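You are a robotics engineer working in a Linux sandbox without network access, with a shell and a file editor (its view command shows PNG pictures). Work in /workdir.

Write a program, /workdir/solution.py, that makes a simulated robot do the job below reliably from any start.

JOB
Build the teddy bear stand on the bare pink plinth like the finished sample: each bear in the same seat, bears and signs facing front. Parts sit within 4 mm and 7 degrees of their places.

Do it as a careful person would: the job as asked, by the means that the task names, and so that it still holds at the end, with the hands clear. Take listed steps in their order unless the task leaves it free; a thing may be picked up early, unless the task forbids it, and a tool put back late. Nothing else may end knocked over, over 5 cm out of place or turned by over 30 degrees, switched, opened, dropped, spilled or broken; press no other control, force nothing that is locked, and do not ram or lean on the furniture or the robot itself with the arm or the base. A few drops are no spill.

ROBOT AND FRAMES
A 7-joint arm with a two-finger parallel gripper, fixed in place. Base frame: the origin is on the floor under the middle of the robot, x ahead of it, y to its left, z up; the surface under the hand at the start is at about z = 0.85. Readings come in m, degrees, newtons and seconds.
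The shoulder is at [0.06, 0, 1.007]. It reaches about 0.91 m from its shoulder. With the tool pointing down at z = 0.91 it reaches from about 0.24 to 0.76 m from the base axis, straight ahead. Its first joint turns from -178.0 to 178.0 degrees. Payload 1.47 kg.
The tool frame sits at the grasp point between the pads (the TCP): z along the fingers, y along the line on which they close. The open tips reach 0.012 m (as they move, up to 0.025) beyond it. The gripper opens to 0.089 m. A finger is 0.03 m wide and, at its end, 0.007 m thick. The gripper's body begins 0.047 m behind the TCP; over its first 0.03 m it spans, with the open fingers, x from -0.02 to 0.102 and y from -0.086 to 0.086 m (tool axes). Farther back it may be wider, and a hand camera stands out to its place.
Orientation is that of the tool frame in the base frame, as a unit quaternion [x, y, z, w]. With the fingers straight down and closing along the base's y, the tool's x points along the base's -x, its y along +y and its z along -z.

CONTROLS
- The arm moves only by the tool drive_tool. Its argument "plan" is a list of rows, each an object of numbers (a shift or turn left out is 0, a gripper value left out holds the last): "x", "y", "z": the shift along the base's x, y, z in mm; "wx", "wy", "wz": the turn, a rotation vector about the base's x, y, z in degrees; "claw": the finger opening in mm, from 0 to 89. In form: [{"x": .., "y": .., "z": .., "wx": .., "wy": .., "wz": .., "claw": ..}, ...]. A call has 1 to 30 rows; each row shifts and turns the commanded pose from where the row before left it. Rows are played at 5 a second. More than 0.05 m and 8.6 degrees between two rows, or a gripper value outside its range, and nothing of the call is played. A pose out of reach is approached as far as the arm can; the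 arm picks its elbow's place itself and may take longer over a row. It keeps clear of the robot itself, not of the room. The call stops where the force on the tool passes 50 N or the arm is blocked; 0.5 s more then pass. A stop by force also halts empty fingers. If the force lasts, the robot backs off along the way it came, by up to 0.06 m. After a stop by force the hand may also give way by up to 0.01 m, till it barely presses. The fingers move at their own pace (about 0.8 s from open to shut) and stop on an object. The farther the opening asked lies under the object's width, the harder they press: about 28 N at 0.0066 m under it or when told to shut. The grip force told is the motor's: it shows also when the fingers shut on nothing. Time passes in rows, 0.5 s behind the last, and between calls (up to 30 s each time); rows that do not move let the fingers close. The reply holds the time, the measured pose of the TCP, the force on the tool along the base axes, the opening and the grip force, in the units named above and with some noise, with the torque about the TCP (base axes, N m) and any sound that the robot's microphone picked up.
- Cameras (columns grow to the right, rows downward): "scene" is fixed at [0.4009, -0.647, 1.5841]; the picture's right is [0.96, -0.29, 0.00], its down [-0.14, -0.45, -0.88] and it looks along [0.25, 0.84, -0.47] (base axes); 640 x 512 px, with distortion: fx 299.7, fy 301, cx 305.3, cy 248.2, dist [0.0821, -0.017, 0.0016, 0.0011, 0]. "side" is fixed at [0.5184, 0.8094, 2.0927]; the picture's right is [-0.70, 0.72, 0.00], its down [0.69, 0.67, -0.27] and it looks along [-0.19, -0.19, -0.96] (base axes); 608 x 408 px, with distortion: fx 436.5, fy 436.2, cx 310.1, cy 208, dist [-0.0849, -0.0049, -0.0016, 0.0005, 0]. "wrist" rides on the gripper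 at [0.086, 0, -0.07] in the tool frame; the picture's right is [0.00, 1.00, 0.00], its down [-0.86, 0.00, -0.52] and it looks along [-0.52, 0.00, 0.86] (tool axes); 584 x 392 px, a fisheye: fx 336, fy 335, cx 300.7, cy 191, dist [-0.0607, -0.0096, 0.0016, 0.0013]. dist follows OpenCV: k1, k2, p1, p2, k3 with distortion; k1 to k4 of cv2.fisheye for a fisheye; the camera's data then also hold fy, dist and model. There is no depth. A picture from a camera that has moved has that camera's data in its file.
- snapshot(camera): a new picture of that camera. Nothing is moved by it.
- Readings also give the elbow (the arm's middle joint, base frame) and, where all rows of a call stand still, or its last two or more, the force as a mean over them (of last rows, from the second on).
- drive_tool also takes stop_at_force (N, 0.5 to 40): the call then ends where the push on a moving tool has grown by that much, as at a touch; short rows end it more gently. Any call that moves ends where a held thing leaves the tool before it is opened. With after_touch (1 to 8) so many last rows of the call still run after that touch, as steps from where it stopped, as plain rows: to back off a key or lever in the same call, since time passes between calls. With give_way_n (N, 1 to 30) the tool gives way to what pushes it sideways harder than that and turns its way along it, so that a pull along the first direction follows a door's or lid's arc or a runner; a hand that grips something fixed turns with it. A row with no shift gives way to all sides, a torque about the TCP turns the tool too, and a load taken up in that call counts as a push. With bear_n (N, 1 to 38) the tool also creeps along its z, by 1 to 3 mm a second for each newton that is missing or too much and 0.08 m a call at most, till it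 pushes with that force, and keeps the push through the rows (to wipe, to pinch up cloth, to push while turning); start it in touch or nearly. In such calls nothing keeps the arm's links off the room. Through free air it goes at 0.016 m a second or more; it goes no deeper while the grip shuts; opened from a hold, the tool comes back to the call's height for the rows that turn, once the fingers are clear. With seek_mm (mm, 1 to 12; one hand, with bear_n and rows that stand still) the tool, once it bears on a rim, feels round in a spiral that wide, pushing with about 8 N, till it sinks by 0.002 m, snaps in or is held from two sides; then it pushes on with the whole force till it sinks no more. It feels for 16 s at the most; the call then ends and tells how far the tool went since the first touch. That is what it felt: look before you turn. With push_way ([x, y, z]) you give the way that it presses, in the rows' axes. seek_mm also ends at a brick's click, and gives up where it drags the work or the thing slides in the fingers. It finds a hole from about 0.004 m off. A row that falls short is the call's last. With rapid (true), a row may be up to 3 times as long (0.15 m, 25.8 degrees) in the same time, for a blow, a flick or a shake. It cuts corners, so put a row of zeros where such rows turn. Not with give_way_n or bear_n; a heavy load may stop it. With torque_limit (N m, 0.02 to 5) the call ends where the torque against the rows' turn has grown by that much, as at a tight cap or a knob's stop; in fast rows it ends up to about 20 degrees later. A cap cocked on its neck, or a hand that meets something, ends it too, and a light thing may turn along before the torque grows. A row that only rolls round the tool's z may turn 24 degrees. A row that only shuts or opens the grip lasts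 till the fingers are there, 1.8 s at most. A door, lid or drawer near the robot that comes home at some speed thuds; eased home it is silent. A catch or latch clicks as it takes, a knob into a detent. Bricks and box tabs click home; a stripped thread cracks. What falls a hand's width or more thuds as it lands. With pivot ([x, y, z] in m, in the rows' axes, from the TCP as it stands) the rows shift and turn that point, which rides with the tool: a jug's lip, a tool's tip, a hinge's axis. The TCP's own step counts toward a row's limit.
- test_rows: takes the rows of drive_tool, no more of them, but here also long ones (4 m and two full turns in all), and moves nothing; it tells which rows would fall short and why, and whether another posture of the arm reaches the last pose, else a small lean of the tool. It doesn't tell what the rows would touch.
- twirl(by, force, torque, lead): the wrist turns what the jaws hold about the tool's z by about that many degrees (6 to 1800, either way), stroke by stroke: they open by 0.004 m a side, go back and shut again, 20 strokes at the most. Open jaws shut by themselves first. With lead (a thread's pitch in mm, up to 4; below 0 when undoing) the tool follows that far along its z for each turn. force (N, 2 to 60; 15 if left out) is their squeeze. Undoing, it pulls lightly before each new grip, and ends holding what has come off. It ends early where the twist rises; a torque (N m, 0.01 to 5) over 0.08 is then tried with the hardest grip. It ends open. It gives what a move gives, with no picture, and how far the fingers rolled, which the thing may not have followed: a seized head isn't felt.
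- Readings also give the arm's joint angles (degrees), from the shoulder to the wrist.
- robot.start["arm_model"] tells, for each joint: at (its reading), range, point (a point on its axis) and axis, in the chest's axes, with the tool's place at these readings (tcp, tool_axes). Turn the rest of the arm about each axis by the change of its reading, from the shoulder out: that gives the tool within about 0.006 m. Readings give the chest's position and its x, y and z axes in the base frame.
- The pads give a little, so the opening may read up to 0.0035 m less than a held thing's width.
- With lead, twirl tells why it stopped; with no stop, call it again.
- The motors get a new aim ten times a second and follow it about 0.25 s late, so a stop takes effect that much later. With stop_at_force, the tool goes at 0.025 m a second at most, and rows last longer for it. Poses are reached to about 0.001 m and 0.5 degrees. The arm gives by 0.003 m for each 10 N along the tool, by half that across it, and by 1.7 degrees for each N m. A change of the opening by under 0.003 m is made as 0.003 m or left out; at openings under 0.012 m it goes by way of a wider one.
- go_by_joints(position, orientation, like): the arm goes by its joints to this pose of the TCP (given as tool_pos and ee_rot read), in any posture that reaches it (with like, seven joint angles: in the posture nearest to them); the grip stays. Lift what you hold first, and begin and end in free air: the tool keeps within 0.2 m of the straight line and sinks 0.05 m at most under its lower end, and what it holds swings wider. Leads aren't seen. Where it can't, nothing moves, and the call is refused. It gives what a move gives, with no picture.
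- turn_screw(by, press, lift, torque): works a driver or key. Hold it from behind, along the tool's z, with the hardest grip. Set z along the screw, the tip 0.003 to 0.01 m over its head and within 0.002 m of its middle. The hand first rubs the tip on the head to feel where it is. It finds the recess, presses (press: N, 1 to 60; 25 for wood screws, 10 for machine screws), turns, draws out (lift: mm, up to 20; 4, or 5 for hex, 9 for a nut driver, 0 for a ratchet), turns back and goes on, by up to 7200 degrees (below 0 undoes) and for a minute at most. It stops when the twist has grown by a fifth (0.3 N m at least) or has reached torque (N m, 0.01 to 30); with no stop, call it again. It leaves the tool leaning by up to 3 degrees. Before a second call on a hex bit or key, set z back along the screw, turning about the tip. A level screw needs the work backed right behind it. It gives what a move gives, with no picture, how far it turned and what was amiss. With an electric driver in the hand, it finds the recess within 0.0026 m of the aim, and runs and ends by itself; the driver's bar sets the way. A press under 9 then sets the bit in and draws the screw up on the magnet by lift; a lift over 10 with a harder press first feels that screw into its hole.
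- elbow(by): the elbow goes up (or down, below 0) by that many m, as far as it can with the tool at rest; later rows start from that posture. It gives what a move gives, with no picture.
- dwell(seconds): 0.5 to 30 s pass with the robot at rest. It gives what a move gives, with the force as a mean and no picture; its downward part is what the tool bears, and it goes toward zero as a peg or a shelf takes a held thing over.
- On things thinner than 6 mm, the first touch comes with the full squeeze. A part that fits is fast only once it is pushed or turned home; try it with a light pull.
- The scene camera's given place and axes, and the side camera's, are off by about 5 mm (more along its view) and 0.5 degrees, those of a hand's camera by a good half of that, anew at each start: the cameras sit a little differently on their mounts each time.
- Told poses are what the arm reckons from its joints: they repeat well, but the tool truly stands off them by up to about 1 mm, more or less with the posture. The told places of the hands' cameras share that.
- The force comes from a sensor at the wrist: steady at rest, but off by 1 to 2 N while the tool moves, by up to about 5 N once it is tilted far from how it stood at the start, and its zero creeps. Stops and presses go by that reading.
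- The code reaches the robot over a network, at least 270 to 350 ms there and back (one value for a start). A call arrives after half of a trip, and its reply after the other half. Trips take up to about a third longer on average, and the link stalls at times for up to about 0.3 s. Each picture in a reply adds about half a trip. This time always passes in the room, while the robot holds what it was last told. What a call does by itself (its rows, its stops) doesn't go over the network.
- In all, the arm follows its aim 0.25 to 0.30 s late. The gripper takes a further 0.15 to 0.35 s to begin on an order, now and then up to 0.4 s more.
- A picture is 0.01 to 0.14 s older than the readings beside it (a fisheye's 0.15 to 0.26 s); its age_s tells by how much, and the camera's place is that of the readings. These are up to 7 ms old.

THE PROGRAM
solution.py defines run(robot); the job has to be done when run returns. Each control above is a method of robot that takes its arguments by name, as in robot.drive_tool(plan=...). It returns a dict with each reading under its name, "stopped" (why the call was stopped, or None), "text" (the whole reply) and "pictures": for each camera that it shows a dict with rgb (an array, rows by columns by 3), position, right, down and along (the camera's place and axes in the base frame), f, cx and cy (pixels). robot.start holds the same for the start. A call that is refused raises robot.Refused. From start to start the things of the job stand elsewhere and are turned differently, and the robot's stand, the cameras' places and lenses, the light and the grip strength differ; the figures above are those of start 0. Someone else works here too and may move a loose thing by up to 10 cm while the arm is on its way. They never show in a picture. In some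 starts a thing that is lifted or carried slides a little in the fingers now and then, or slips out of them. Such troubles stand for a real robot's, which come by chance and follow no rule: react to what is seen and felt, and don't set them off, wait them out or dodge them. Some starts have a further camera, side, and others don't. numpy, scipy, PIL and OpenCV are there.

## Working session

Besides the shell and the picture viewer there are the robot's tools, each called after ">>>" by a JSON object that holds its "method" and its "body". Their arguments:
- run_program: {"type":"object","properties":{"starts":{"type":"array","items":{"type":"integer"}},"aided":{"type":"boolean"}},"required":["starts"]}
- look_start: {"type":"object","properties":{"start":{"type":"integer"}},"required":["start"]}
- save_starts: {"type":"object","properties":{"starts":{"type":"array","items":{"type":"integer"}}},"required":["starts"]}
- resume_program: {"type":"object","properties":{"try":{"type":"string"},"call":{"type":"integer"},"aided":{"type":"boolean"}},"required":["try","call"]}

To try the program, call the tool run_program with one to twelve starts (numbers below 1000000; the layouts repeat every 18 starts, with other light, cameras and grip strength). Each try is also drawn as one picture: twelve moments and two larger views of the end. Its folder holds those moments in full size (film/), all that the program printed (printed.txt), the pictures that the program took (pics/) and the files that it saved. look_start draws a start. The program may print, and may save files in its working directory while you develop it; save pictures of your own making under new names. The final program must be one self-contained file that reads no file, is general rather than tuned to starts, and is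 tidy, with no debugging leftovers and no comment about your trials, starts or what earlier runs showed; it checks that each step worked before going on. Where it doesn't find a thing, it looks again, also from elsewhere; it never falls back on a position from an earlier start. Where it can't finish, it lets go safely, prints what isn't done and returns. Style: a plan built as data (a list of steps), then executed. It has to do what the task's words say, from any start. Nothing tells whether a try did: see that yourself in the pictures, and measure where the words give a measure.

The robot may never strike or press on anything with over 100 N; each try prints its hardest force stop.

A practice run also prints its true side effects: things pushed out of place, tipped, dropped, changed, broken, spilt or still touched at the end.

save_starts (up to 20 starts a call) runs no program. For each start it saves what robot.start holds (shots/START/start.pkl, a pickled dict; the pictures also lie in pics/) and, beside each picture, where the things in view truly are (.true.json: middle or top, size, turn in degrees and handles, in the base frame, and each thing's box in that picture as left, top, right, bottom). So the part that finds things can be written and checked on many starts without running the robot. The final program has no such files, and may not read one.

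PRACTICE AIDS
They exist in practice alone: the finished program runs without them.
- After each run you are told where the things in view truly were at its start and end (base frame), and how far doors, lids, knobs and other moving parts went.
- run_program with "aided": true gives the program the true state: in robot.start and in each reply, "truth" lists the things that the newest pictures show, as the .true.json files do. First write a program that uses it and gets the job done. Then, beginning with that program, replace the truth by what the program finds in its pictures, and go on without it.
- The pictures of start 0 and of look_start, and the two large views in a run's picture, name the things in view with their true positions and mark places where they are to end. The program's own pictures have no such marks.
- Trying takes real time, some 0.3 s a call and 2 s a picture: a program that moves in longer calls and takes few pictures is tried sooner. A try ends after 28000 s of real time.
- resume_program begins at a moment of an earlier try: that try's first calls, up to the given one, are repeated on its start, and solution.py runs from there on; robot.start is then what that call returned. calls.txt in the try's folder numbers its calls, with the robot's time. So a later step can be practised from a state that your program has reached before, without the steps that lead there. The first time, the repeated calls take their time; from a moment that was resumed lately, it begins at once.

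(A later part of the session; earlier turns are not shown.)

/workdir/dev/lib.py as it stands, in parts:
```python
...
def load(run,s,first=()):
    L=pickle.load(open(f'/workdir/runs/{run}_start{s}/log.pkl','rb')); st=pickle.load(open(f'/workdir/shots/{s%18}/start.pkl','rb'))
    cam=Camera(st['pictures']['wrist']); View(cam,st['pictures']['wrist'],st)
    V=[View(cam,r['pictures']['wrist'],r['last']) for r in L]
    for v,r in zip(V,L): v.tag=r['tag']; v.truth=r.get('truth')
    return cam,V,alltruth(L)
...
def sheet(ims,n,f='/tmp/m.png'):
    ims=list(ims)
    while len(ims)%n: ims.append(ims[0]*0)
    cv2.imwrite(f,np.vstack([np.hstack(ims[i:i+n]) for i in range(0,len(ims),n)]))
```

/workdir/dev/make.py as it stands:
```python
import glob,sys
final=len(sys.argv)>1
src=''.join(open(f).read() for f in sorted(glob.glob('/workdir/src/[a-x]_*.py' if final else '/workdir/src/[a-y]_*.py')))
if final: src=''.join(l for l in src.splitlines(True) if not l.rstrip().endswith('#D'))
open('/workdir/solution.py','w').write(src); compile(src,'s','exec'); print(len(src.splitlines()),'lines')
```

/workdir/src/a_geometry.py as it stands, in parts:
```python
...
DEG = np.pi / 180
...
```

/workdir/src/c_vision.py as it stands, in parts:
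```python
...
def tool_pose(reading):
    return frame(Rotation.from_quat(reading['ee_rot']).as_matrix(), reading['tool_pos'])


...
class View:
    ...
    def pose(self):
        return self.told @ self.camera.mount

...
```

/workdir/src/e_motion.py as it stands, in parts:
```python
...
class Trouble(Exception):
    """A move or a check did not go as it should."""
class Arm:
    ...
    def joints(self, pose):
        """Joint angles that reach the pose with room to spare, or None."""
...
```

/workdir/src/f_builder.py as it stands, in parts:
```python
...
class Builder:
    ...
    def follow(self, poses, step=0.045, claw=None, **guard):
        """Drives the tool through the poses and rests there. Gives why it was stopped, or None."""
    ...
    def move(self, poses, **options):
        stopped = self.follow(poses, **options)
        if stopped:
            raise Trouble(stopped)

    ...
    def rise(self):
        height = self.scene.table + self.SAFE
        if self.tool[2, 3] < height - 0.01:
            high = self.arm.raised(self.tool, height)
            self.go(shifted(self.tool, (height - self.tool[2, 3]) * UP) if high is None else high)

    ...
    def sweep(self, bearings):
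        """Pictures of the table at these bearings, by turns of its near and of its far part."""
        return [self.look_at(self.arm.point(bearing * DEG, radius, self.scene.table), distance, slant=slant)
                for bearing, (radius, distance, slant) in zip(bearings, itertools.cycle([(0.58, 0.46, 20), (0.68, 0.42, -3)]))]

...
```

```bash
cd /workdir && cat src/e_motion.py src/f_builder.py src/y_debug.py
```

```text
# ---------------------------------------------------------------- reach and room

class Trouble(Exception):
    """A move or a check did not go as it should."""


class Arm:
    """The arm's kinematics, with the elbow up."""

    def __init__(self, start):
        model, chest = start['arm_model'], frame(np.array(start['chest axes']).T, start['chest position'])
        self.zero, self.range = np.array(model['at']) * DEG, np.array(model['range']) * DEG
        self.points, self.axes = apply(chest, np.array(model['point'])), unit(model['axis'] @ chest[:3, :3].T)
        self.tool = chest @ frame(Rotation.from_matrix(np.array(model['tool_axes']).T).as_matrix(), model['tcp'])
        self.shoulder = self.points[0] * [1, 1, 0]

    def polar(self, pose):
        """The pose's bearing, radius and height, and how far its camera is turned from straight outwards."""
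        x, y, z = pose[:3, 3] - self.shoulder
        bearing, side = np.arctan2(y, x), np.arctan2(pose[0, 1], -pose[1, 1])
        return np.array([bearing, np.hypot(x, y), z, (side - bearing + np.pi) % (2 * np.pi) - np.pi])

    def point(self, bearing, radius, height):
        return self.shoulder + [radius * np.cos(bearing), radius * np.sin(bearing), height]

    def forward(self, joints):
        moved, points, axes = np.eye(4), [], []
        for point, axis, angle in zip(self.points, self.axes, joints - self.zero):
            points.append(apply(moved, point))
            axes.append(moved[:3, :3] @ axis)
            turn = rot(axis * angle)
            moved = moved @ frame(turn, point - turn @ point)
        tool = moved @ self.tool
        return tool, np.vstack([np.cross(axes, tool[:3, 3] - points).T, 0.3 * np.array(axes).T])

    def joints(self, pose):
        """Joint angles that reach the pose with room to spare, or None."""
        bearing, _, _, roll = self.polar(pose)
        joints = np.array([bearing, 0.3, 0, 1.5, 0, 1.3, -roll])
        for _ in range(25):
            tool, jacobian = self.forward(joints)
            miss = np.r_[pose[:3, 3] - tool[:3, 3], 0.3 * rotvec(pose[:3, :3] @ tool[:3, :3].T)]
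            if np.linalg.norm(miss) < 0.5 * MM:
                spare = np.minimum(joints - self.range[:, 0], self.range[:, 1] - joints) / DEG
                return joints if spare.min() > 18 and joints[3] < 143 * DEG else None
            jacobian[:, 2] = 0
            change = jacobian.T @ np.linalg.solve(jacobian @ jacobian.T + 1e-4 * np.eye(6), miss)
            joints += change * min(1, 0.5 / np.abs(change).max())
        return None

    def reaches(self, *poses):
        return all(self.joints(pose) is not None for pose in poses)

    def raised(self, pose, height, pull=0):
        """The pose at this height or its own, drawn in by the pull and as far as its reach needs; or None."""
        bearing, radius, own, _ = self.polar(pose)
        for inwards in np.arange(pull, 0.3, 0.015):
            high = frame(pose[:3, :3], self.point(bearing, radius - inwards, max(own, height)))
            if self.reaches(high):
                return high
        return None

    def sweep(self, start, end):
        """Poses on an arc round the shoulder that turn the hand within the range of its last joint."""
        a, b = self.polar(start), self.polar(end)
        turn = (b - a) @ [1, 0, 0, 1]
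        distance, angle = gap(start, end)
        if angle < 20:
            turn = 0
        tilt = rotvec(start[:3, :3].T @ rot(-turn * UP) @ end[:3, :3])
        count = int(max(distance / 0.025, (abs(turn) + np.linalg.norm(tilt)) / DEG / 7)) + 1
        return [frame(rot(turn * t * UP) @ start[:3, :3] @ rot(tilt * t), self.point(*(a + (b - a) * t)[:3]))
                for t in np.linspace(0, 1, count + 1)[1:]]


class Room:
    """Finds grips and routes that keep the hand, and what it holds, clear of the scene."""

    def __init__(self, arm, scene, but=None):
        self.arm, self.table, self.points = arm, scene.table, scene.obstacles(but)

    def clearance(self, body, poses):
        """The least distance, up to 0.03 m, between the scene and this body or the wrist at these poses."""
        corners = body.corners().reshape(-1, 3)
        least, low, high = 0.03, corners.min(0) - 0.03, corners.max(0) + 0.03
        for pose in poses:
            local = apply(inv(pose), self.points)
            local = local[((local > low) & (local < high)).all(1)]
            back = unit((self.arm.shoulder - pose[:3, 3]) * [1, 1, 0])
            wrist = pose[:3, 3] - 0.25 * pose[:3, 2] + 0.076 * unit(back - pose[:3, 2] * (back @ pose[:3, 2]))
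            tall = self.points[self.points[:, 2] > wrist[2] - 0.09]
            along = np.clip((tall - wrist) @ back, 0, 0.15)
            least = min(least, body.distance(local).min(initial=1),
                        np.linalg.norm(tall - wrist - along[:, None] * back, axis=1).min(initial=1) - 0.055)
        return least

    def route(self, start, end, body):
        """Up, across and down, as low as leaves room to spare."""
        best, best_cost = None, np.inf
        tight = min(0.01, self.clearance(body, [start, end]) - MM)
        floor = self.table + 0.02 + max(pose[2, 3] - apply(pose, body.corners())[..., 2].min() for pose in (start, end))
        lowest = max(floor, min(start[2, 3], end[2, 3]))
        for cost, rise, pull in sorted((rise + 1.5 * pull, rise, pull)
                                       for rise in np.arange(0, 0.26, 0.025) for pull in (0, 0.05, 0.1)):
            if cost >= best_cost:
                break
            first, last = (self.arm.raised(pose, lowest + rise, pull) for pose in (start, end))
            if first is None or last is None:
                continue
            up, across, down = self.arm.sweep(start, first), self.arm.sweep(first, last), self.arm.sweep(last, end)
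            room, legs = self.clearance(body, [first] + across), self.clearance(body, up + down)
            cost += 15 * max(0, 0.018 - room) + 30 * max(0, tight - legs) + (min(room, legs) < min(tight, 2 * MM))
            if cost < best_cost and self.arm.reaches(*across[::2]):
                best, best_cost = up + across + down, cost
        print('    route', round(best_cost, 3), best and round(max(p[2, 3] for p in best), 3), round(tight, 4))  #D
        if best_cost >= 1:
            raise Trouble('no clear way')
        return best

    def spread(self, grip, poses):
        """The opening that leaves most room round the part and the fingers at these poses, and that room."""
        options = []
        for side in (8 * MM, 4.5 * MM):
            opening = min(grip.width + 2 * side, 0.088)
            room = self.clearance(PALM + fingers(opening), poses)
            options.append((min(room, 1.5 * side), opening))
            if room > 1.5 * side:
                break
        return max(options)[::-1]

    def choose(self, kind, pose, places):
        """The best grip on a part at this pose that also serves at one of the places, and that place; or None."""
        options = []
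        for grip, place in itertools.product(kind.grips, places):
            take, put = pose @ grip.pose, place @ grip.pose
            rolls = np.array([self.arm.polar(take)[3], self.arm.polar(put)[3]]) / np.pi
            if max(take[2, 2], put[2, 2]) < -0.5:
                options.append((grip.cost + 0.5 * (rolls ** 2).sum() + 0.3 * np.ptp(rolls), grip, place, take, put))
        best, best_cost, at_take = None, np.inf, {}
        for cost, grip, place, take, put in sorted(options, key=lambda option: option[0]):
            if cost >= best_cost:
                break
            if grip not in at_take:
                poses = [take, backed(take, 0.025), backed(take, APPROACH), shifted(take, lift_of(kind))]
                low = apply(take, fingers(grip.width).corners())[..., 2].min() - self.table
                at_take[grip] = self.spread(grip, poses)[1] if low > 0.5 * MM and self.arm.reaches(*poses[::3]) else -1
            poses = [put, shifted(put, lift_of(kind))]
            if at_take[grip] < MM or not self.arm.reaches(*poses):
                continue
            rooms = np.array([at_take[grip], self.spread(grip, poses)[1]])
            cost += (((0.012 - rooms) / 0.006) ** 2).sum()
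            if rooms.min() > MM and cost < best_cost:
                best, best_cost = (grip, place), cost
                note = rooms  #D
        if best:  #D
            print('    grip', round(best_cost, 2), note.round(4), 'lean', round(np.arcsin((best[0].pose)[2, 0]) / DEG), 'w', round(best[0].width, 4), 'roll', [round(self.arm.polar(p @ best[0].pose)[3] / DEG) for p in (pose, best[1])])  #D
        return best


APPROACH = 0.06


def backed(pose, by):
    return shifted(pose, -by * pose[:3, 2])


def lift_of(kind):
    """The straight way up that frees a part from its place."""
    return (kind.sunk + 0.015) * UP


# ---------------------------------------------------------------- the job

@dataclass
class Step:
    part: str
    place: np.ndarray  # on the plinth
    needs: tuple = ()  # the parts that bear it


def make_plan(seated, posted):
    """The steps from the ground up, given the sample's bears seat by seat and its signs socket by socket."""
    def frame_step(name, *needs):
        return Step(name, FRAME[name][1], needs)
    bearers = [(), (), (), ('long step',), ('long step',), ('square step',)]
    bears = [Step(*each) for each in zip(seated, SEATS, bearers)]
    signs = [Step(*each) for each in zip(posted, SIGN_SOCKETS)]
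    return [frame_step('left post'), frame_step('right post'), frame_step('long step', 'left post', 'right post'),
            *bears[:5], frame_step('tall post'), frame_step('square step', 'tall post'), *signs, bears[5]]


class Builder:
    SAFE = 0.28  # over the table, for the TCP on its way
    SETTLED = np.array([1.5 * MM, 1.5 * MM, 0.5 * MM, 0.1 * DEG, 0.1 * DEG, 0.5 * DEG])

    def __init__(self, robot):
        self.robot, self.reading, self.tool = robot, robot.start, tool_pose(robot.start)
        self.arm, self.scene = Arm(robot.start), Scene(table=0.85)
        self.camera = Camera(robot.start['pictures']['wrist'])
        self.survey = []  # the overviews taken so far
        self.held = None  # (thing, its pose in the tool frame, grip)

    # ---- moving

    def follow(self, poses, step=0.045, claw=None, **guard):
        """Drives the tool through the poses and rests there. Gives why it was stopped, or None."""
        rows, last = [], self.tool
        for pose in poses:
            shift, turn = pose[:3, 3] - last[:3, 3], rotvec(pose[:3, :3] @ last[:3, :3].T) / DEG
            count = int(np.ceil(max(np.linalg.norm(shift) / step, np.linalg.norm(turn) / 8) - 1e-3))
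            rows += [dict(zip(('x', 'y', 'z', 'wx', 'wy', 'wz'), np.r_[shift / MM, turn] / count)) for _ in range(count)]
            last = pose if count else last
        rows.append({'x': 0})
        if claw is not None:
            rows = [{**row, 'claw': claw / MM} for row in rows]
        for batch in np.array_split(rows, (len(rows) + 29) // 30):
            self.reading = self.robot.drive_tool(plan=list(batch), **guard)
            if self.reading['stopped']:
                break
        reached = tool_pose(self.reading)
        distance, angle = gap(reached, last)
        self.tool = last if distance < 1.5 * MM and angle < 1 and not self.reading['stopped'] else reached
        return self.reading['stopped'] or ('the arm fell short' if distance > 6 * MM or angle > 3 else None)

    def move(self, poses, **options):
        stopped = self.follow(poses, **options)
        if stopped:
            raise Trouble(stopped)

    def claw(self, opening):
        self.reading = self.robot.drive_tool(plan=[{'claw': opening / MM}])

    def body(self):
        hand = PALM + fingers(self.reading['opening'])
        return hand + self.held[0].kind.bulk.at(self.held[1]) if self.held else hand

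    def go(self, pose, **options):
        """Takes the hand to the pose by a clear route."""
        self.move(Room(self.arm, self.scene).route(self.tool, pose, self.body()), **options)

    def rise(self):
        height = self.scene.table + self.SAFE
        if self.tool[2, 3] < height - 0.01:
            high = self.arm.raised(self.tool, height)
            self.go(shifted(self.tool, (height - self.tool[2, 3]) * UP) if high is None else high)

    def fly(self, pose):
        """Takes the empty hand to a pose high over everything, with the elbow up."""
        self.rise()
        self.reading = self.robot.go_by_joints(position=list(pose[:3, 3]), like=list(self.arm.joints(pose) / DEG),
                                               orientation=list(Rotation.from_matrix(pose[:3, :3]).as_quat()))
        self.tool = tool_pose(self.reading)
        if self.reading['stopped']:
            raise Trouble(self.reading['stopped'])
        self.follow([])

    # ---- looking

    def look(self):
        view = View(self.camera, self.robot.snapshot(camera='wrist')['pictures']['wrist'], self.reading)
        self.tool = view.tool
        return view

    def look_at(self, target, distance=0.4, turn=0, slant=10):
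        """A picture of the target from high up, as near as can be to this slant and this turn from its bearing."""
        bearing = self.arm.polar(frame(origin=target))[0] / DEG
        aim = apply(self.camera.seat, np.array([0, -0.08, 1.0])) - self.camera.seat[:3, 3]
        options = lattice(np.arange(-0.08, 0.25, 0.04), np.arange(-60, 61, 15), np.arange(-36, 60, 6))
        for farther, aside, lower in options[np.argsort(np.linalg.norm(options / [0.08, 30, 15], axis=1))]:
            axes = hand_axes(bearing + turn + aside, slant + lower + 27)
            pose = frame(axes, target - axes @ (self.camera.seat[:3, 3] + (distance + farther) * aim))
            if pose[2, 3] > self.scene.table + self.SAFE - 0.01 and self.arm.reaches(pose):
                self.fly(pose)
                return self.look()
        raise Trouble('no view of that place')

    def sweep(self, bearings):
        """Pictures of the table at these bearings, by turns of its near and of its far part."""
        return [self.look_at(self.arm.point(bearing * DEG, radius, self.scene.table), distance, slant=slant)
                for bearing, (radius, distance, slant) in zip(bearings, itertools.cycle([(0.58, 0.46, 20), (0.68, 0.42, -3)]))]

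    @property
    def bearing(self):
        return self.arm.polar(self.scene.plinth.pose)[0] / DEG

    def find_plinth(self):
        """Finds the plinth, and from it how the camera sits on its mount."""
        plinth, first = self.scene.plinth, self.arm.polar(self.tool)[0] / DEG
        View(self.camera, self.robot.start['pictures']['wrist'], self.robot.start)
        self.claw(0.089)
        for aside in (0, 30, -30, 60, -60, 90, -90, 120, -120):
            view, = self.sweep([np.clip(first + aside, -140, 140)])
            seen = self.scene.detect(plinth, [view])
            if seen is None or seen.colour < 0.3:
                continue
            views = [self.look_at(seen.pose[:3, 3], 0.38, turn, slant) for turn, slant in ((-80, -20), (0, 0), (80, -20))]
            seen = sight(PLINTH, turns(seen.pose, range(0, 360, 10)), views, 0.03)
            if seen.colour > 0.4:
                plinth.pose, outline = fit(PLINTH.shape, seen.pose, views, reaches=(10, 6, 4, 3, 2, 2), mount=True)
                print('plinth', plinth.pose[:3, 3], outline, self.camera.mount[:3, 3] / MM)  #D
                self.survey += views
                return
        raise Trouble('the plinth was not found')

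    def detect_all(self, views):
        for thing in self.scene.things:
            if thing.pose is None:
                seen = self.scene.detect(thing, views)
                thing.pose = seen and seen.pose

    def study_sample(self):
        """Looks at the sample till it is clear which bear has which seat and which sign which socket."""
        sample, views = self.scene.sample, []
        for aside in (0, 55, -55, 80, -80, 105, -105):
            if aside:
                self.survey.append(self.look_at(self.arm.point((self.bearing + aside) * DEG, 0.82, self.scene.table + 0.05),
                                                0.55, slant=40))
            seen = self.scene.detect(sample, self.survey)
            if seen is None:
                continue
            sample.pose = seen.pose
            back = np.arctan2(sample.pose[1, 1], sample.pose[0, 1]) - self.arm.polar(sample.pose)[0]
            for turn, slant in ((1, 35), (0.3, 20), (1.5, 45)):
                views.append(self.look_at(sample.middle, 0.4, turn * np.clip(np.arcsin(np.sin(back)) / DEG, -45, 45), slant))
                sample.pose = sight(SAMPLE, turns(sample.pose, (0, -10, 10)), views, 0.02).pose
                seated, lead = read_sample(sample.pose, views, BEARS, SEATS)
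                posted, sign_lead = read_sample(sample.pose, views, SIGNS, SIGN_SOCKETS)
                print('sample', seated, posted, lead, sign_lead)  #D
                if min(lead, sign_lead) > 0.15:
                    self.survey += views
                    return seated, posted
            sample.pose = None
        raise Trouble('the sample could not be read')

    def take_stock(self):
        self.find_plinth()
        self.survey += self.sweep(self.bearing + np.arange(-60, 61, 15))
        layout = self.study_sample()
        self.detect_all(self.survey)
        self.scene.carve(self.survey)
        return layout

    def check(self, thing, view, radius=0.012):
        """Whether the picture shows the thing about where it was; if so, it is there from now on."""
        kind = thing.kind
        angles = (0, -15, 15, -30, 30, 45) if kind.sides == 4 else (0, -10, 10)
        seen = sight(kind, turns(thing.pose, angles), [view], radius, hiding=self.scene.hiding(thing, thing.pose))
        print('    check', thing.name, round(seen.colour, 2), round(seen.outline, 2), np.round(gap(seen.pose, thing.pose), 4), self.robot.off(thing, seen.pose))  #D
        if seen.sure:
            thing.pose = seen.pose
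        return seen.sure

    def search(self, thing, near):
        """Looks for a lost thing, first near this point and then over the whole table."""
        thing.pose, thing.built = None, False
        views = []
        looks = [lambda turn=turn, slant=slant: [self.look_at(near, 0.38, turn, slant)]
                 for turn, slant in ((0, 10), (60, -15), (-60, -15)) if near is not None]
        for look in looks + [lambda: self.sweep(self.bearing + np.arange(-75, 76, 15))]:
            views += look()
            seen = self.scene.detect(thing, views)
            if seen:
                thing.pose = seen.pose
                return
        raise Trouble(f'the {thing.name} was not found')

    def check_plinth(self, view):
        plinth = self.scene.plinth
        hiding = self.scene.hiding(plinth, plinth.pose)
        if self.held:
            carried = self.held[0].kind.shape.at(view.tool @ self.held[1]).blank()
            hiding = hiding + carried if hiding else carried
        pose, outline = fit(PLINTH.shape, plinth.pose, [view], self.SETTLED, hiding=hiding)
        print('    plinth', round(outline, 2), ((pose - plinth.pose)[:3, 3] / MM).round(1), round(gap(pose, plinth.pose)[1], 2))  #D
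        if outline > 0.4:
            self.scene.move_plinth(pose)
        return outline > 0.4

    def check_held(self, view):
        """Finds how the part sits in the fingers."""
        thing, pose, grip = self.held
        soft = 3 if thing.name in BEARS else 1
        slack = np.array([3 * MM, 0.4 * MM * soft, 3 * MM, 0.6 * DEG * soft, 3 * DEG, 0.6 * DEG * soft])
        pads = view.tool @ frame(origin=(0, 0, fingertip(grip.width) - PAD))
        pose, outline = fit(thing.kind.shape, view.tool @ pose, [view], slack, pads, reaches=(8, 6, 4, 3, 2))
        change = inv(view.tool) @ pose @ grip.pose  #D
        print('    held', round(outline, 2), (change[:3, 3] / MM).round(1), (rotvec(change[:3, :3]) / DEG).round(1), self.robot.off(thing, pose))  #D
        self.held = thing, inv(view.tool) @ pose, grip

    # ---- handling

    def holding(self):
        return self.reading['opening'] > max(self.held[2].width - 8 * MM, 1.5 * MM)

    def pick(self, thing, places):
        """Takes the part by a grip that also serves at one of the places, and gives that place."""
        room = Room(self.arm, self.scene, but=thing)
        choice = room.choose(thing.kind, thing.pose, places)
        if choice is None:
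            raise Trouble(f'no grip on the {thing.name}')
        grip, place = choice
        planned = thing.pose
        take = planned @ grip.pose
        opening, _ = room.spread(grip, [take, backed(take, 0.025)])
        self.fly(self.arm.raised(backed(take, APPROACH), self.scene.table + self.SAFE))
        self.go(backed(take, APPROACH), claw=opening)
        for distance in (0, None):
            if not self.check(thing, self.look()):
                raise Trouble(f'the {thing.name} is not where it was')
            thing.pose = min(turns(thing.pose, range(0, 360, 360 // thing.kind.sides)), key=lambda p: gap(p, planned)[1])
            take = thing.pose @ grip.pose
            if distance is not None:
                self.move([backed(take, APPROACH - 0.005)])
            self.move([take], step=0.005, stop_at_force=8)
        self.claw(0)
        print('    grip', self.reading['opening'], round(grip.width, 4), self.reading['grasp_force'], self.reading['ft_force'])  #D
        if not -5 * MM < self.reading['opening'] - grip.width < 3 * MM or self.reading['opening'] < 1.5 * MM:
            raise Trouble(f'the fingers did not close on the {thing.name} as they should')
        self.held, thing.pose, thing.built = (thing, inv(grip.pose), grip), None, False
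        self.move([shifted(self.tool, lift_of(thing.kind))], step=0.012)
        return place

    def put(self, place):
        """Sets the held part at this place on the plinth and lets go."""
        thing, plinth = self.held[0], self.scene.plinth
        kind = thing.kind

        def tool_at(height):
            return shifted(plinth.pose @ place, height * UP) @ inv(self.held[1])
        self.go(tool_at(lift_of(kind)[2]))
        for _ in range(4):
            if not self.holding():
                raise Trouble(f'the {thing.name} slipped out')
            view = self.look()
            self.check_held(view)
            self.check_plinth(view)
            over = tool_at(kind.sunk + 5 * MM)
            distance, angle = gap(self.tool @ self.held[1], over @ self.held[1])
            self.move([over], step=0.01)
            if distance < 1.5 * MM and angle < 1.5:
                break
        self.follow([tool_at(-2 * MM)], step=0.003, stop_at_force=8 if kind.sunk else 4)
        high = self.tool[2, 3] - tool_at(0)[2, 3]
        print('    seated', round(high / MM, 1), self.reading['ft_force'], self.reading['stopped'])  #D
        if high > 4 * MM:
            raise Trouble(f'the {thing.name} did not go home')
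        self.let_go(plinth.pose @ place)
        thing.built = True
        self.check(thing, self.look(), 0.006)

    def let_go(self, pose):
        thing, _, grip = self.held
        away = shifted(self.tool, 0.045 * UP)
        self.claw(Room(self.arm, self.scene).spread(grip, [self.tool, away])[0])
        self.held = None
        self.move([away], step=0.02)
        thing.pose = pose

    def do(self, step):
        thing = self.scene.parts[step.part]
        if thing.pose is None:
            self.search(thing, None)
        places = [step.place @ spot(yaw=angle) for angle in range(0, 360, 360 // thing.kind.sides)]
        plinth = self.scene.plinth.pose
        self.put(inv(plinth) @ self.pick(thing, [plinth @ place for place in places]))

    def run(self):
        for step in make_plan(*self.take_stock()):
            print(step.part, self.reading['clock'])  #D
            self.do(step)
        self.rise()


def run(robot):
    robot = Logged(robot)  #D
    with robot:  #D
        Builder(robot).run()


import pickle, sys, traceback, time as _time
class Logged:
    NAMES = {'plinth': 'bear stand plinth', 'sample': 'finished sample', 'holder': 'post holder', 'left post': 'short post', 'right post': 'short post'}
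    def __init__(s, robot):
        s.robot, s.start, s.Refused, s.log, s.truth, s.n = robot, robot.start, robot.Refused, [('start', {}, s.pack(robot.start))], robot.start.get('truth'), 0
    def pack(s, r):
        r = dict(r); r['pictures'] = {k: {**p, 'rgb': cv2.imencode('.png', p['rgb'])[1]} for k, p in (r.get('pictures') or {}).items() if k == 'wrist'}
        return r
    def __getattr__(s, name):
        def call(**kw):
            r = getattr(s.robot, name)(**kw); s.log.append((name, kw, s.pack(r)))
            if name == 'snapshot':
                s.truth = r.get('truth'); print('  [pic %d call %d]' % (s.n, len(s.log) - 1)); s.n += 1
            if r.get('stopped'): print('  [call %d stopped: %s]' % (len(s.log) - 1, r['stopped']))
            snd = [l for l in r['text'].split('\n') if 'sound' in l or 'heard' in l]
            if snd: print('  [call %d %s]' % (len(s.log) - 1, snd))
            return r
        return call
    def off(s, thing, pose):
        name = s.NAMES.get(thing.name, 'pocket bear' if 'bear' in thing.name else thing.name)
        c = thing.kind.bulk.at(pose).corners().reshape(-1, 3); c = apply(pose, np.array([0, 0, thing.kind.bulk.corners()[..., 2].max() / 2]))
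        ts = [t for t in s.truth or [] if t['name'] == name]
        if not ts: return ''
        t = min(ts, key=lambda t: np.linalg.norm(c - t['centre'])); sym = 360 / thing.kind.sides
        return 'TRUE off %s yaw %.1f tilt %s' % (((c - t['centre']) / MM).round(1), (np.arctan2(pose[1, 0], pose[0, 0]) / DEG - t.get('yaw', 0) + sym / 2) % sym - sym / 2, t.get('tilt'))
    def __enter__(s):
        s.out = sys.stdout; sys.stdout = open('debug.txt', 'w', buffering=1); s.t = _time.process_time()
    def __exit__(s, kind, err, tb):
        if err: traceback.print_exception(err, file=sys.stdout)
        sys.stdout = s.out; pickle.dump(s.log, open('log.pkl', 'wb'))
        print('cpu', round(_time.process_time() - s.t), 'pics', s.n, repr(err))
        return True
```

```bash
cd /workdir && cat dev/lib.py && ls runs && cat shots/0/pics/*wrist.true.json | head -c 1500; ls shots/0 shots/0/pics
```

```text
import pickle,glob,time,sys
exec(''.join(open(f).read() for f in sorted(glob.glob('/workdir/src/[a-y]_*.py'))))
np.set_printoptions(precision=3,suppress=True,linewidth=170)
def alltruth(L):
    out=[]
    for r in L:
        for t in r.get('truth') or []:
            if not any(o['name']==t['name'] and np.linalg.norm(np.array(o['centre'])-t['centre'])<0.004 for o in out): out.append(t)
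    return out
def TP(t): return frame(euler(z=t['yaw']),(t['centre'][0],t['centre'][1],t['foot_top_z'][0]))
def toolof(r): return frame(Rotation.from_quat(r['ee_rot']).as_matrix(),r['tool_pos'])
def load(run,s,first=()):
    L=pickle.load(open(f'/workdir/runs/{run}_start{s}/log.pkl','rb')); st=pickle.load(open(f'/workdir/shots/{s%18}/start.pkl','rb'))
    cam=Camera(st['pictures']['wrist']); View(cam,st['pictures']['wrist'],st)
    V=[View(cam,r['pictures']['wrist'],r['last']) for r in L]
    for v,r in zip(V,L): v.tag=r['tag']; v.truth=r.get('truth')
    return cam,V,alltruth(L)
def yawof(p): return np.degrees(np.arctan2(p[1,0],p[0,0]))
def err(p,t,sym=360): 
    q=TP(t); return np.r_[(p[:3,3]-q[:3,3])*1000,(yawof(p)-yawof(q)+sym/2)%sym-sym/2].round(1)
def draw(v,shs,box=None,z=2,mask=False):
    im=v.rgb[:,:,::-1].copy(); x0,y0,x1,y1=box or (0,0,584,392)
    if mask: im[cv2.morphologyEx(v.open.astype(np.uint8),cv2.MORPH_GRADIENT,np.ones((2,2)))>0]=(255,255,0)
    im=cv2.resize(im[y0:y1,x0:x1],None,fx=z,fy=z,interpolation=cv2.INTER_CUBIC)
    for sh in shs:
        for p in (v.contour(sh)[1]-[x0,y0]+0.5)*z-0.5: cv2.circle(im,(int(p[0]*16),int(p[1]*16)),14,(0,255,0),-1,cv2.LINE_AA,4)
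    return im
def crop(v,sh,r=60,z=3):
    c=v.project(sh.centre.mean(0)).astype(int); c=np.clip(c,r,[584-r,392-r]); return draw(v,[sh],(c[0]-r,c[1]-r,c[0]+r,c[1]+r),z)
def sheet(ims,n,f='/tmp/m.png'):
    ims=list(ims)
    while len(ims)%n: ims.append(ims[0]*0)
    cv2.imwrite(f,np.vstack([np.hstack(ims[i:i+n]) for i in range(0,len(ims),n)]))
002_start7
003_start0
004_start0
005_start0
006_start0
007_start0
007_start1
007_start10
007_start11
007_start2
007_start3
007_start4
007_start5
007_start6
007_start7
007_start8
007_start9
008_start0
009_start6
{"time_s": 0.0, "things": [{"name": "bear stand plinth", "centre": [0.286, 0.435, 0.863], "size": [0.27, 0.194, 0.026], "yaw": -49.0, "tilt": 0, "foot_top_z": [0.85, 0.876], "box": [149, -88, 491, 196]}, {"name": "short post", "centre": [0.338, 0.719, 0.887], "size": [0.02, 0.02, 0.074], "yaw": 58.0, "tilt": 0, "foot_top_z": [0.85, 0.924], "box": [524, 102, 569, 144]}, {"name": "short post", "centre": [0.355, 0.565, 0.887], "size": [0.02, 0.02, 0.074], "yaw": 158.0, "tilt": 0, "foot_top_z": [0.85, 0.924], "box": [422, 104, 467, 148]}, {"name": "tall post", "centre": [0.092, 0.643, 0.92], "size": [0.02, 0.02, 0.129], "yaw": -45.0, "tilt": 0, "foot_top_z": [0.856, 0.985], "box": [464, -127, 598, -15]}, {"name": "long step", "centre": [0.028, 0.578, 0.856], "size": [0.21, 0.058, 0.012], "yaw": -49.0, "tilt": 0, "foot_top_z": [0.85, 0.862], "box": [352, -153, 529, -44]}, {"name": "square step", "centre": [0.674, 0.068, 0.856], "size": [0.058, 0.058, 0.012], "yaw": 59.0, "tilt": 0, "foot_top_z": [0.85, 0.862], "box": [93, 276, 129, 311]}, {"name": "heart sign", "centre": [0.169, 0.651, 0.936], "size": [0.07, 0.012, 0.161], "yaw": -45.0, "tilt": 0, "foot_top_z": [0.856, 1.017], "box": [473, -96, 626, 46]}, {"name": "sale sign", "centre":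 [0.101, 0.719, 0.943], "size": [0.054, 0.012, 0.174], "yaw": -45.0, "tilt": 0, "foot_top_z": [0.856, 1.03], "box": [522, -90, 605, -9]}, {"name": "pocket bear", "centre": [0.538, 0.075, 0.887], "size": [0.056, 0.056, 0.073], "yaw": -31.0, "tilt": 0shots/0:
pics
start.pkl

shots/0/pics:
000_scene.json
000_scene.png
000_scene.true.json
000_side.json
000_side.png
000_side.true.json
000_wrist.json
000_wrist.png
000_wrist.true.json
```

View /workdir/start0/pics/000_scene.png

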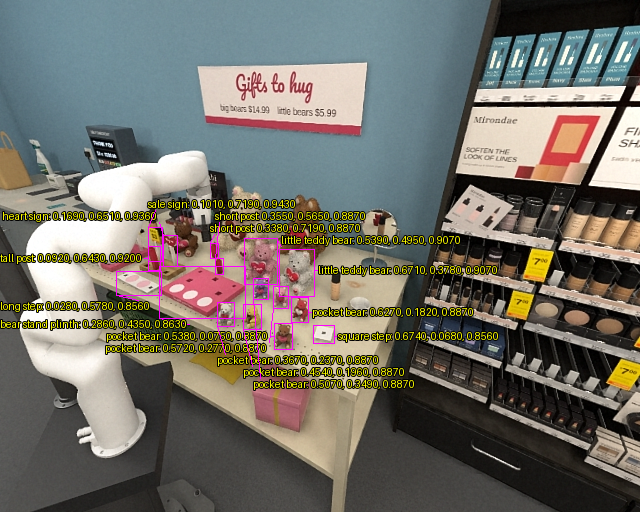

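```bash
cd /workdir && python dev/make.py
```

```text
1273 lines
```

>>> {"method": "run_program", "body": {"starts": [0], "aided": true}}

```text
start 0: the program ran to its end; ended at 54 s after 39 calls; force stops 0; side effects: none; picture: runs/010_start0/film.png
truly, at the start (base frame, m): bear stand plinth middle [0.286, 0.435, 0.863], turned -49.0 degrees; short post middle [0.338, 0.719, 0.887], turned 58.0 degrees; short post middle [0.355, 0.565, 0.887], turned 158.0 degrees; tall post middle [0.092, 0.643, 0.92], turned -45.0 degrees; long step middle [0.028, 0.578, 0.856], turned -49.0 degrees; square step middle [0.674, 0.068, 0.856], turned 59.0 degrees; heart sign middle [0.169, 0.651, 0.936], turned -45.0 degrees; sale sign middle [0.101, 0.719, 0.943], turned -45.0 degrees; pocket bear middle [0.538, 0.075, 0.887], turned -31.0 degrees; pocket bear middle [0.572, 0.277, 0.887], turned -25.0 degrees; pocket bear middle [0.367, 0.237, 0.887], turned -29.0 degrees; pocket bear middle [0.627, 0.182, 0.887], turned -53.0 degrees; pocket bear middle [0.454, 0.196, 0.887], turned -79.0 degrees; pocket bear middle [0.507, 0.349, 0.887], turned -26.0 degrees; little teddy bear middle [0.539, 0.495, 0.907]; little teddy bear middle [0.671, 0.378, 0.907]
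truly, at the end (base frame, m): bear stand plinth middle [0.286, 0.435, 0.863], turned -49.0 degrees; short post middle [0.338, 0.719, 0.887], turned 58.0 degrees; short post middle [0.355, 0.565, 0.887], turned 158.0 degrees; tall post middle [0.092, 0.643, 0.92], turned -45.0 degrees; long step middle [0.028, 0.578, 0.856], turned -49.0 degrees; square step middle [0.674, 0.068, 0.856], turned 59.0 degrees; heart sign middle [0.169, 0.651, 0.936], turned -45.0 degrees; sale sign middle [0.101, 0.719, 0.943], turned -45.0 degrees; pocket bear middle [0.538, 0.075, 0.887], turned -31.0 degrees; pocket bear middle [0.572, 0.277, 0.887], turned -25.0 degrees; pocket bear middle [0.367, 0.237, 0.887], turned -29.0 degrees; pocket bear middle [0.627, 0.182, 0.887], turned -53.0 degrees; pocket bear middle [0.454, 0.196, 0.887], turned -79.0 degrees; pocket bear middle [0.507, 0.349, 0.887], turned -26.0 degrees; finished sample middle [-0.117, 0.865, 0.956], turned -47.0 degrees; post holder middle [0.112, 0.662, 0.862], turned -45.0 degrees
cpu 1 pics 12 Refused('it found no way there; nothing moved')
```

```bash
cd /workdir; cat runs/010_start0/debug.txt; cat runs/010_start0/calls.txt | cut -c1-260 | tail -42
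```

```text
    route 0.0 1.13 0.01
  [pic 0 call 5]
    plinth [0.311 0.446 0.876] 0.74 0.9
  [pic 1 call 8]
  [pic 2 call 11]
  [pic 3 call 14]
plinth [0.28558466 0.43470038 0.84902562] 0.8913622 [ 0.50140964  1.93045277 -2.90494962]
  [pic 4 call 17]
  [pic 5 call 20]
  [pic 6 call 23]
  [pic 7 call 26]
  [pic 8 call 29]
  [pic 9 call 32]
  [pic 10 call 35]
  [pic 11 call 38]
Traceback (most recent call last):
  File "solution.py", line 1239, in run
    Builder(robot).run()
    ~~~~~~~~~~~~~~~~~~^^
  File "solution.py", line 1230, in run
    for step in make_plan(*self.take_stock()):
                           ~~~~~~~~~~~~~~~^^
  File "solution.py", line 1099, in take_stock
    self.survey += self.sweep(self.bearing + np.arange(-60, 61, 15))
                   ~~~~~~~~~~^^^^^^^^^^^^^^^^^^^^^^^^^^^^^^^^^^^^^^^
  File "solution.py", line 1041, in sweep
    return [self.look_at(self.arm.point(bearing * DEG, radius, self.scene.table), distance, slant=slant)
            ~~~~~~~~~~~~^^^^^^^^^^^^^^^^^^^^^^^^^^^^^^^^^^^^^^^^^^^^^^^^^^^^^^^^^^^^^^^^^^^^^^^^^^^^^^^^
  File "solution.py", line 1035, in look_at
    self.fly(pose)
    ~~~~~~~~^^^^^^
  File "solution.py", line 1012, in fly
    self.reading = self.robot.go_by_joints(position=list(pose[:3, 3]), like=list(self.arm.joints(pose) / DEG),
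                   ~~~~~~~~~~~~~~~~~~~~~~~^^^^^^^^^^^^^^^^^^^^^^^^^^^^^^^^^^^^^^^^^^^^^^^^^^^^^^^^^^^^^^^^^^^^
  File "solution.py", line 1252, in call
    r = getattr(s.robot, name)(**kw); s.log.append((name, kw, s.pack(r)))
Refused: it found no way there; nothing moved
1 0.9 s drive_tool
2 2.2 s drive_tool
3 5.7 s go_by_joints
4 6.8 s drive_tool
5 7.2 s snapshot
6 10.1 s go_by_joints
7 11.2 s drive_tool
8 11.5 s snapshot
9 14.3 s go_by_joints
10 15.4 s drive_tool
11 15.7 s snapshot
12 18.5 s go_by_joints
13 19.6 s drive_tool
14 19.9 s snapshot
15 23.3 s go_by_joints
16 24.4 s drive_tool
17 24.7 s snapshot
18 27.4 s go_by_joints
19 28.5 s drive_tool
20 28.9 s snapshot
21 31.5 s go_by_joints
22 32.6 s drive_tool
23 32.9 s snapshot
24 35.7 s go_by_joints
25 36.8 s drive_tool
26 37.1 s snapshot
27 39.8 s go_by_joints
28 40.9 s drive_tool
29 41.2 s snapshot
30 44.1 s go_by_joints
31 45.2 s drive_tool
32 45.6 s snapshot
33 48.2 s go_by_joints
34 49.3 s drive_tool
35 49.6 s snapshot
36 52.3 s go_by_joints
37 53.4 s drive_tool
38 53.7 s snapshot
```

```bash
cd /workdir && cat >> dev/lib.py <<'EOF'
def loadlog(run,s):
    L=pickle.load(open(glob.glob(f'/workdir/runs/{int(run):03d}_start{s}/log.pkl')[0],'rb'))
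    for n,k,r in L:
        for p in (r.get('pictures') or {}).values():
            if p['rgb'].ndim<3: p['rgb']=cv2.imdecode(p['rgb'],1)
    return L
EOF
cat > /tmp/a.py <<'EOF'
exec(open('/workdir/dev/lib.py').read())
L=loadlog(10,0)
for n,k,r in L:
    if n=='go_by_joints': print(np.array(k['position']),np.array(k['like']).round(0),np.array(r['joint angles']).round(0))
print(L[0][2]['arm_model']['range'])
print(L[3][2]['text'])
ims=[r['pictures']['wrist']['rgb'][:,:,::-1] for n,k,r in L if n=='snapshot']
sheet([cv2.resize(i,None,fx=.7,fy=.7) for i in ims],4)
EOF
python /tmp/a.py
```

```text
[0.287 0.343 1.172] [ 56. -45.   0. 142.   0.  36.  -0.] [ 56. -45.   1. 142.   1.  36.  -1.]
[0.334 0.422 1.129] [60.  5.  0. 85. -7. 89. 78.] [58.  5.  3. 85. -7. 89. 78.]
[0.264 0.395 1.13 ] [ 63. -27.   0. 126.  -0.  54.   0.] [ 61. -27.   1. 126.   1.  54.  -1.]
[0.246 0.469 1.129] [ 65.   5.   0.  85.   7.  89. -78.] [ 65.   5.   0.  85.   7.  89. -78.]
[0.471 0.018 1.172] [  3. -45.   0. 142.   0.  36.  -0.] [  2. -45.   0. 142.   0.  36.  -0.]
[0.679 0.196 1.172] [18. 18.  0. 68.  0. 69. -0.] [14. 19.  4. 68. -2. 70.  1.]
[0.407 0.221 1.172] [ 33. -45.   0. 142.   0.  36.  -0.] [ 32. -45.   1. 142.   0.  36.  -0.]
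[0.498 0.479 1.172] [48. 18.  0. 68.  0. 69. -0.] [46. 19.  2. 68. -1. 70.  1.]
[0.25  0.365 1.172] [ 63. -45.   0. 142.   0.  36.  -0.] [ 62. -45.   1. 142.   1.  36.  -1.]
[0.2   0.634 1.172] [78. 18.  0. 68.  0. 69. -0.] [76. 18.  2. 68. -1. 70.  0.]
[0.042 0.411 1.172] [ 93. -45.   0. 142.   0.  36.  -0.] [ 90. -45.   2. 142.   3.  36.  -2.]
[-0.136  0.619  1.172] [108.  18.   0.  68.   0.  69.  -0.] [106.  18.   2.  68.  -1.  70.   0.]
[[-175.0, 175.0], [-116.0, 118.0], [-175.0, 175.0], [-3.0, 181.0], [-175.0, 175.0], [-95.0, 178.0], [-175.0, 175.0]]
clock: 5.7
tool_pos: [0.2876, 0.3427, 1.1721]
ee_rot: [0.808, 0.432, 0.351, -0.191]
ft_force: [0.1, 0.1, 0.7]
torque: [-0.08, 0.04, 0.0]
opening: 0.0889
grasp_force: 0.1
joint angles: [55.6, -45.1, 0.6, 142.4, 1.3, 35.6, -0.9]
elbow: [-0.0372, -0.1399, 1.2511]
chest position: [0.0001, -0.0, 1.0071]
chest axes: [[1.0, 0.0, 0.0], [0.0, 1.0, 0.0], [0.0, 0.0, 1.0]]
```

View /tmp/m.png

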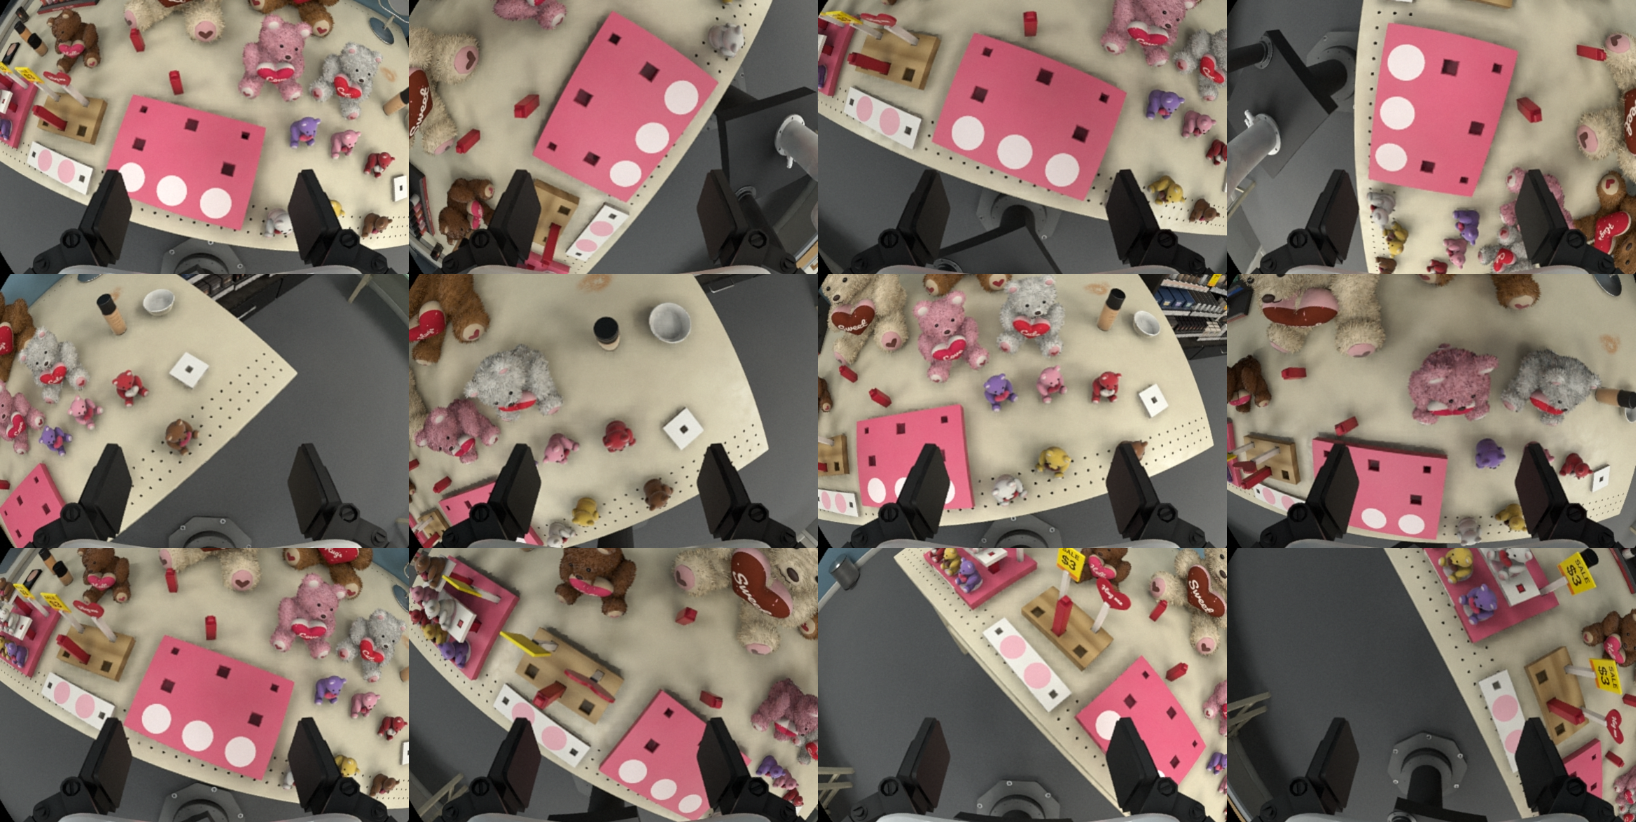

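```bash
cd /workdir && python - <<'EOF'
import re
p='src/f_builder.py'; s=open(p).read()
old=s[s.index("        self.rise()\n        self.reading = self.robot.go_by_joints"):s.index("    # ---- looking")]
new='''        self.rise()
        try:
            self.reading = self.robot.go_by_joints(position=list(pose[:3, 3]), like=list(self.arm.joints(pose) / DEG),
                                                   orientation=list(Rotation.from_matrix(pose[:3, :3]).as_quat()))
        except self.robot.Refused:
            print('    refused', pose[:3, 3].round(3), (self.arm.joints(pose) / DEG).round(), self.reading['joint angles'])  #D
            return self.move(self.arm.sweep(self.tool, pose))
        self.tool = tool_pose(self.reading)
        if self.reading['stopped']:
            raise Trouble(self.reading['stopped'])
        self.follow([])

'''
open(p,'w').write(s.replace(old,new))
EOF
python dev/make.py
```

```text
1277 lines
```

>>> {"method": "run_program", "body": {"starts": [0], "aided": true}}

```text
start 0: the program ran to its end; ended at 59 s after 40 calls; force stops 0; side effects: none; picture: runs/011_start0/film.png
truly, at the start (base frame, m): bear stand plinth middle [0.286, 0.435, 0.863], turned -49.0 degrees; short post middle [0.338, 0.719, 0.887], turned 58.0 degrees; short post middle [0.355, 0.565, 0.887], turned 158.0 degrees; tall post middle [0.092, 0.643, 0.92], turned -45.0 degrees; long step middle [0.028, 0.578, 0.856], turned -49.0 degrees; square step middle [0.674, 0.068, 0.856], turned 59.0 degrees; heart sign middle [0.169, 0.651, 0.936], turned -45.0 degrees; sale sign middle [0.101, 0.719, 0.943], turned -45.0 degrees; pocket bear middle [0.538, 0.075, 0.887], turned -31.0 degrees; pocket bear middle [0.572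, 0.277, 0.887], turned -25.0 degrees; pocket bear middle [0.367, 0.237, 0.887], turned -29.0 degrees; pocket bear middle [0.627, 0.182, 0.887], turned -53.0 degrees; pocket bear middle [0.454, 0.196, 0.887], turned -79.0 degrees; pocket bear middle [0.507, 0.349, 0.887], turned -26.0 degrees; little teddy bear middle [0.539, 0.495, 0.907]; little teddy bear middle [0.671, 0.378, 0.907]
truly, at the end (base frame, m): bear stand plinth middle [0.286, 0.435, 0.863], turned -49.0 degrees; short post middle [0.338, 0.719, 0.887], turned 58.0 degrees; short post middle [0.355, 0.565, 0.887], turned 158.0 degrees; tall post middle [0.092, 0.643, 0.92], turned -45.0 degrees; long step middle [0.028, 0.578, 0.856], turned -49.0 degrees; square step middle [0.674, 0.068, 0.856], turned 59.0 degrees; heart sign middle [0.169, 0.651, 0.936], turned -45.0 degrees; sale sign middle [0.101, 0.719, 0.943], turned -45.0 degrees; pocket bear middle [0.538, 0.075, 0.887], turned -31.0 degrees; pocket bear middle [0.572, 0.277, 0.887], turned -25.0 degrees; pocket bear middle [0.367, 0.237, 0.887], turned -29.0 degrees; pocket bear middle [0.627, 0.182, 0.887], turned -53.0 degrees; pocket bear middle [0.454, 0.196, 0.887], turned -79.0 degrees; pocket bear middle [0.507, 0.349, 0.887], turned -26.0 degrees
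cpu 1 pics 12 Trouble('the arm fell short')
```

```bash
cd /workdir; cat runs/011_start0/debug.txt | grep -v '^  \[pic' | cut -c1-200
```

```text
    route 0.0 1.13 0.01
    plinth [0.311 0.446 0.876] 0.73 0.91
plinth [0.28548498 0.43472506 0.84913099] 0.89102876 [ 0.17590774  2.08531513 -2.97220217]
    refused [-0.161  0.347  1.172] [123. -45.   0. 142.   0.  36.  -0.] [102.8, 18.4, 6.5, 68.3, -2.7, 69.5, 1.5]
Traceback (most recent call last):
  File "solution.py", line 1013, in fly
    self.reading = self.robot.go_by_joints(position=list(pose[:3, 3]), like=list(self.arm.joints(pose) / DEG),
                   ~~~~~~~~~~~~~~~~~~~~~~~^^^^^^^^^^^^^^^^^^^^^^^^^^^^^^^^^^^^^^^^^^^^^^^^^^^^^^^^^^^^^^^^^^^^
  File "solution.py", line 1256, in call
    r = getattr(s.robot, name)(**kw); s.log.append((name, kw, s.pack(r)))
Refused: it found no way there; nothing moved

During handling of the above exception, another exception occurred:

Traceback (most recent call last):
  File "solution.py", line 1243, in run
    Builder(robot).run()
    ~~~~~~~~~~~~~~~~~~^^
  File "solution.py", line 1234, in run
    for step in make_plan(*self.take_stock()):
                           ~~~~~~~~~~~~~~~^^
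  File "solution.py", line 1103, in take_stock
    self.survey += self.sweep(self.bearing + np.arange(-60, 61, 15))
                   ~~~~~~~~~~^^^^^^^^^^^^^^^^^^^^^^^^^^^^^^^^^^^^^^^
  File "solution.py", line 1045, in sweep
    return [self.look_at(self.arm.point(bearing * DEG, radius, self.scene.table), distance, slant=slant)
            ~~~~~~~~~~~~^^^^^^^^^^^^^^^^^^^^^^^^^^^^^^^^^^^^^^^^^^^^^^^^^^^^^^^^^^^^^^^^^^^^^^^^^^^^^^^^
  File "solution.py", line 1039, in look_at
    self.fly(pose)
    ~~~~~~~~^^^^^^
  File "solution.py", line 1017, in fly
    return self.move(self.arm.sweep(self.tool, pose))
           ~~~~~~~~~^^^^^^^^^^^^^^^^^^^^^^^^^^^^^^^^^
  File "solution.py", line 990, in move
    raise Trouble(stopped)
<run_path>.Trouble: the arm fell short
```

```bash
cd /workdir && cat > /tmp/a.py <<'EOF'
exec(open('/workdir/dev/lib.py').read())
L=loadlog(11,0)
print(L[-1][2]['text']); print(len(L[-1][1]['plan']))
EOF
python /tmp/a.py; ls runs/011_start0/film
```

```text
clock: 58.3
tool_pos: [-0.1652, 0.3852, 1.172]
ee_rot: [0.462, 0.805, 0.185, -0.322]
ft_force: [0.4, 0.3, 0.4]
torque: [-0.07, 0.02, 0.07]
opening: 0.0889
grasp_force: 0.1
joint angles: [-11.3, 45.6, 146.5, 131.8, -44.9, 49.8, 32.3]
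elbow: [0.241, -0.0061, 1.2431]
out of reach, approached as far as the arm can: row 10 (row 10: the arm would meet the robot's body; short by 0.015 m and 2.0 degrees)
joints allow a turn about the tool's z of: [0.0, -220.0]
chest position: [0.0001, -0.0, 1.0071]
chest axes: [[1.0, 0.0, 0.0], [0.0, 1.0, 0.0], [0.0, 0.0, 1.0]]
12
00_0s.png
01_6s.png
02_11s.png
03_18s.png
04_24s.png
05_32s.png
06_32s.png
07_37s.png
08_44s.png
09_49s.png
10_54s.png
11_59s.png
```

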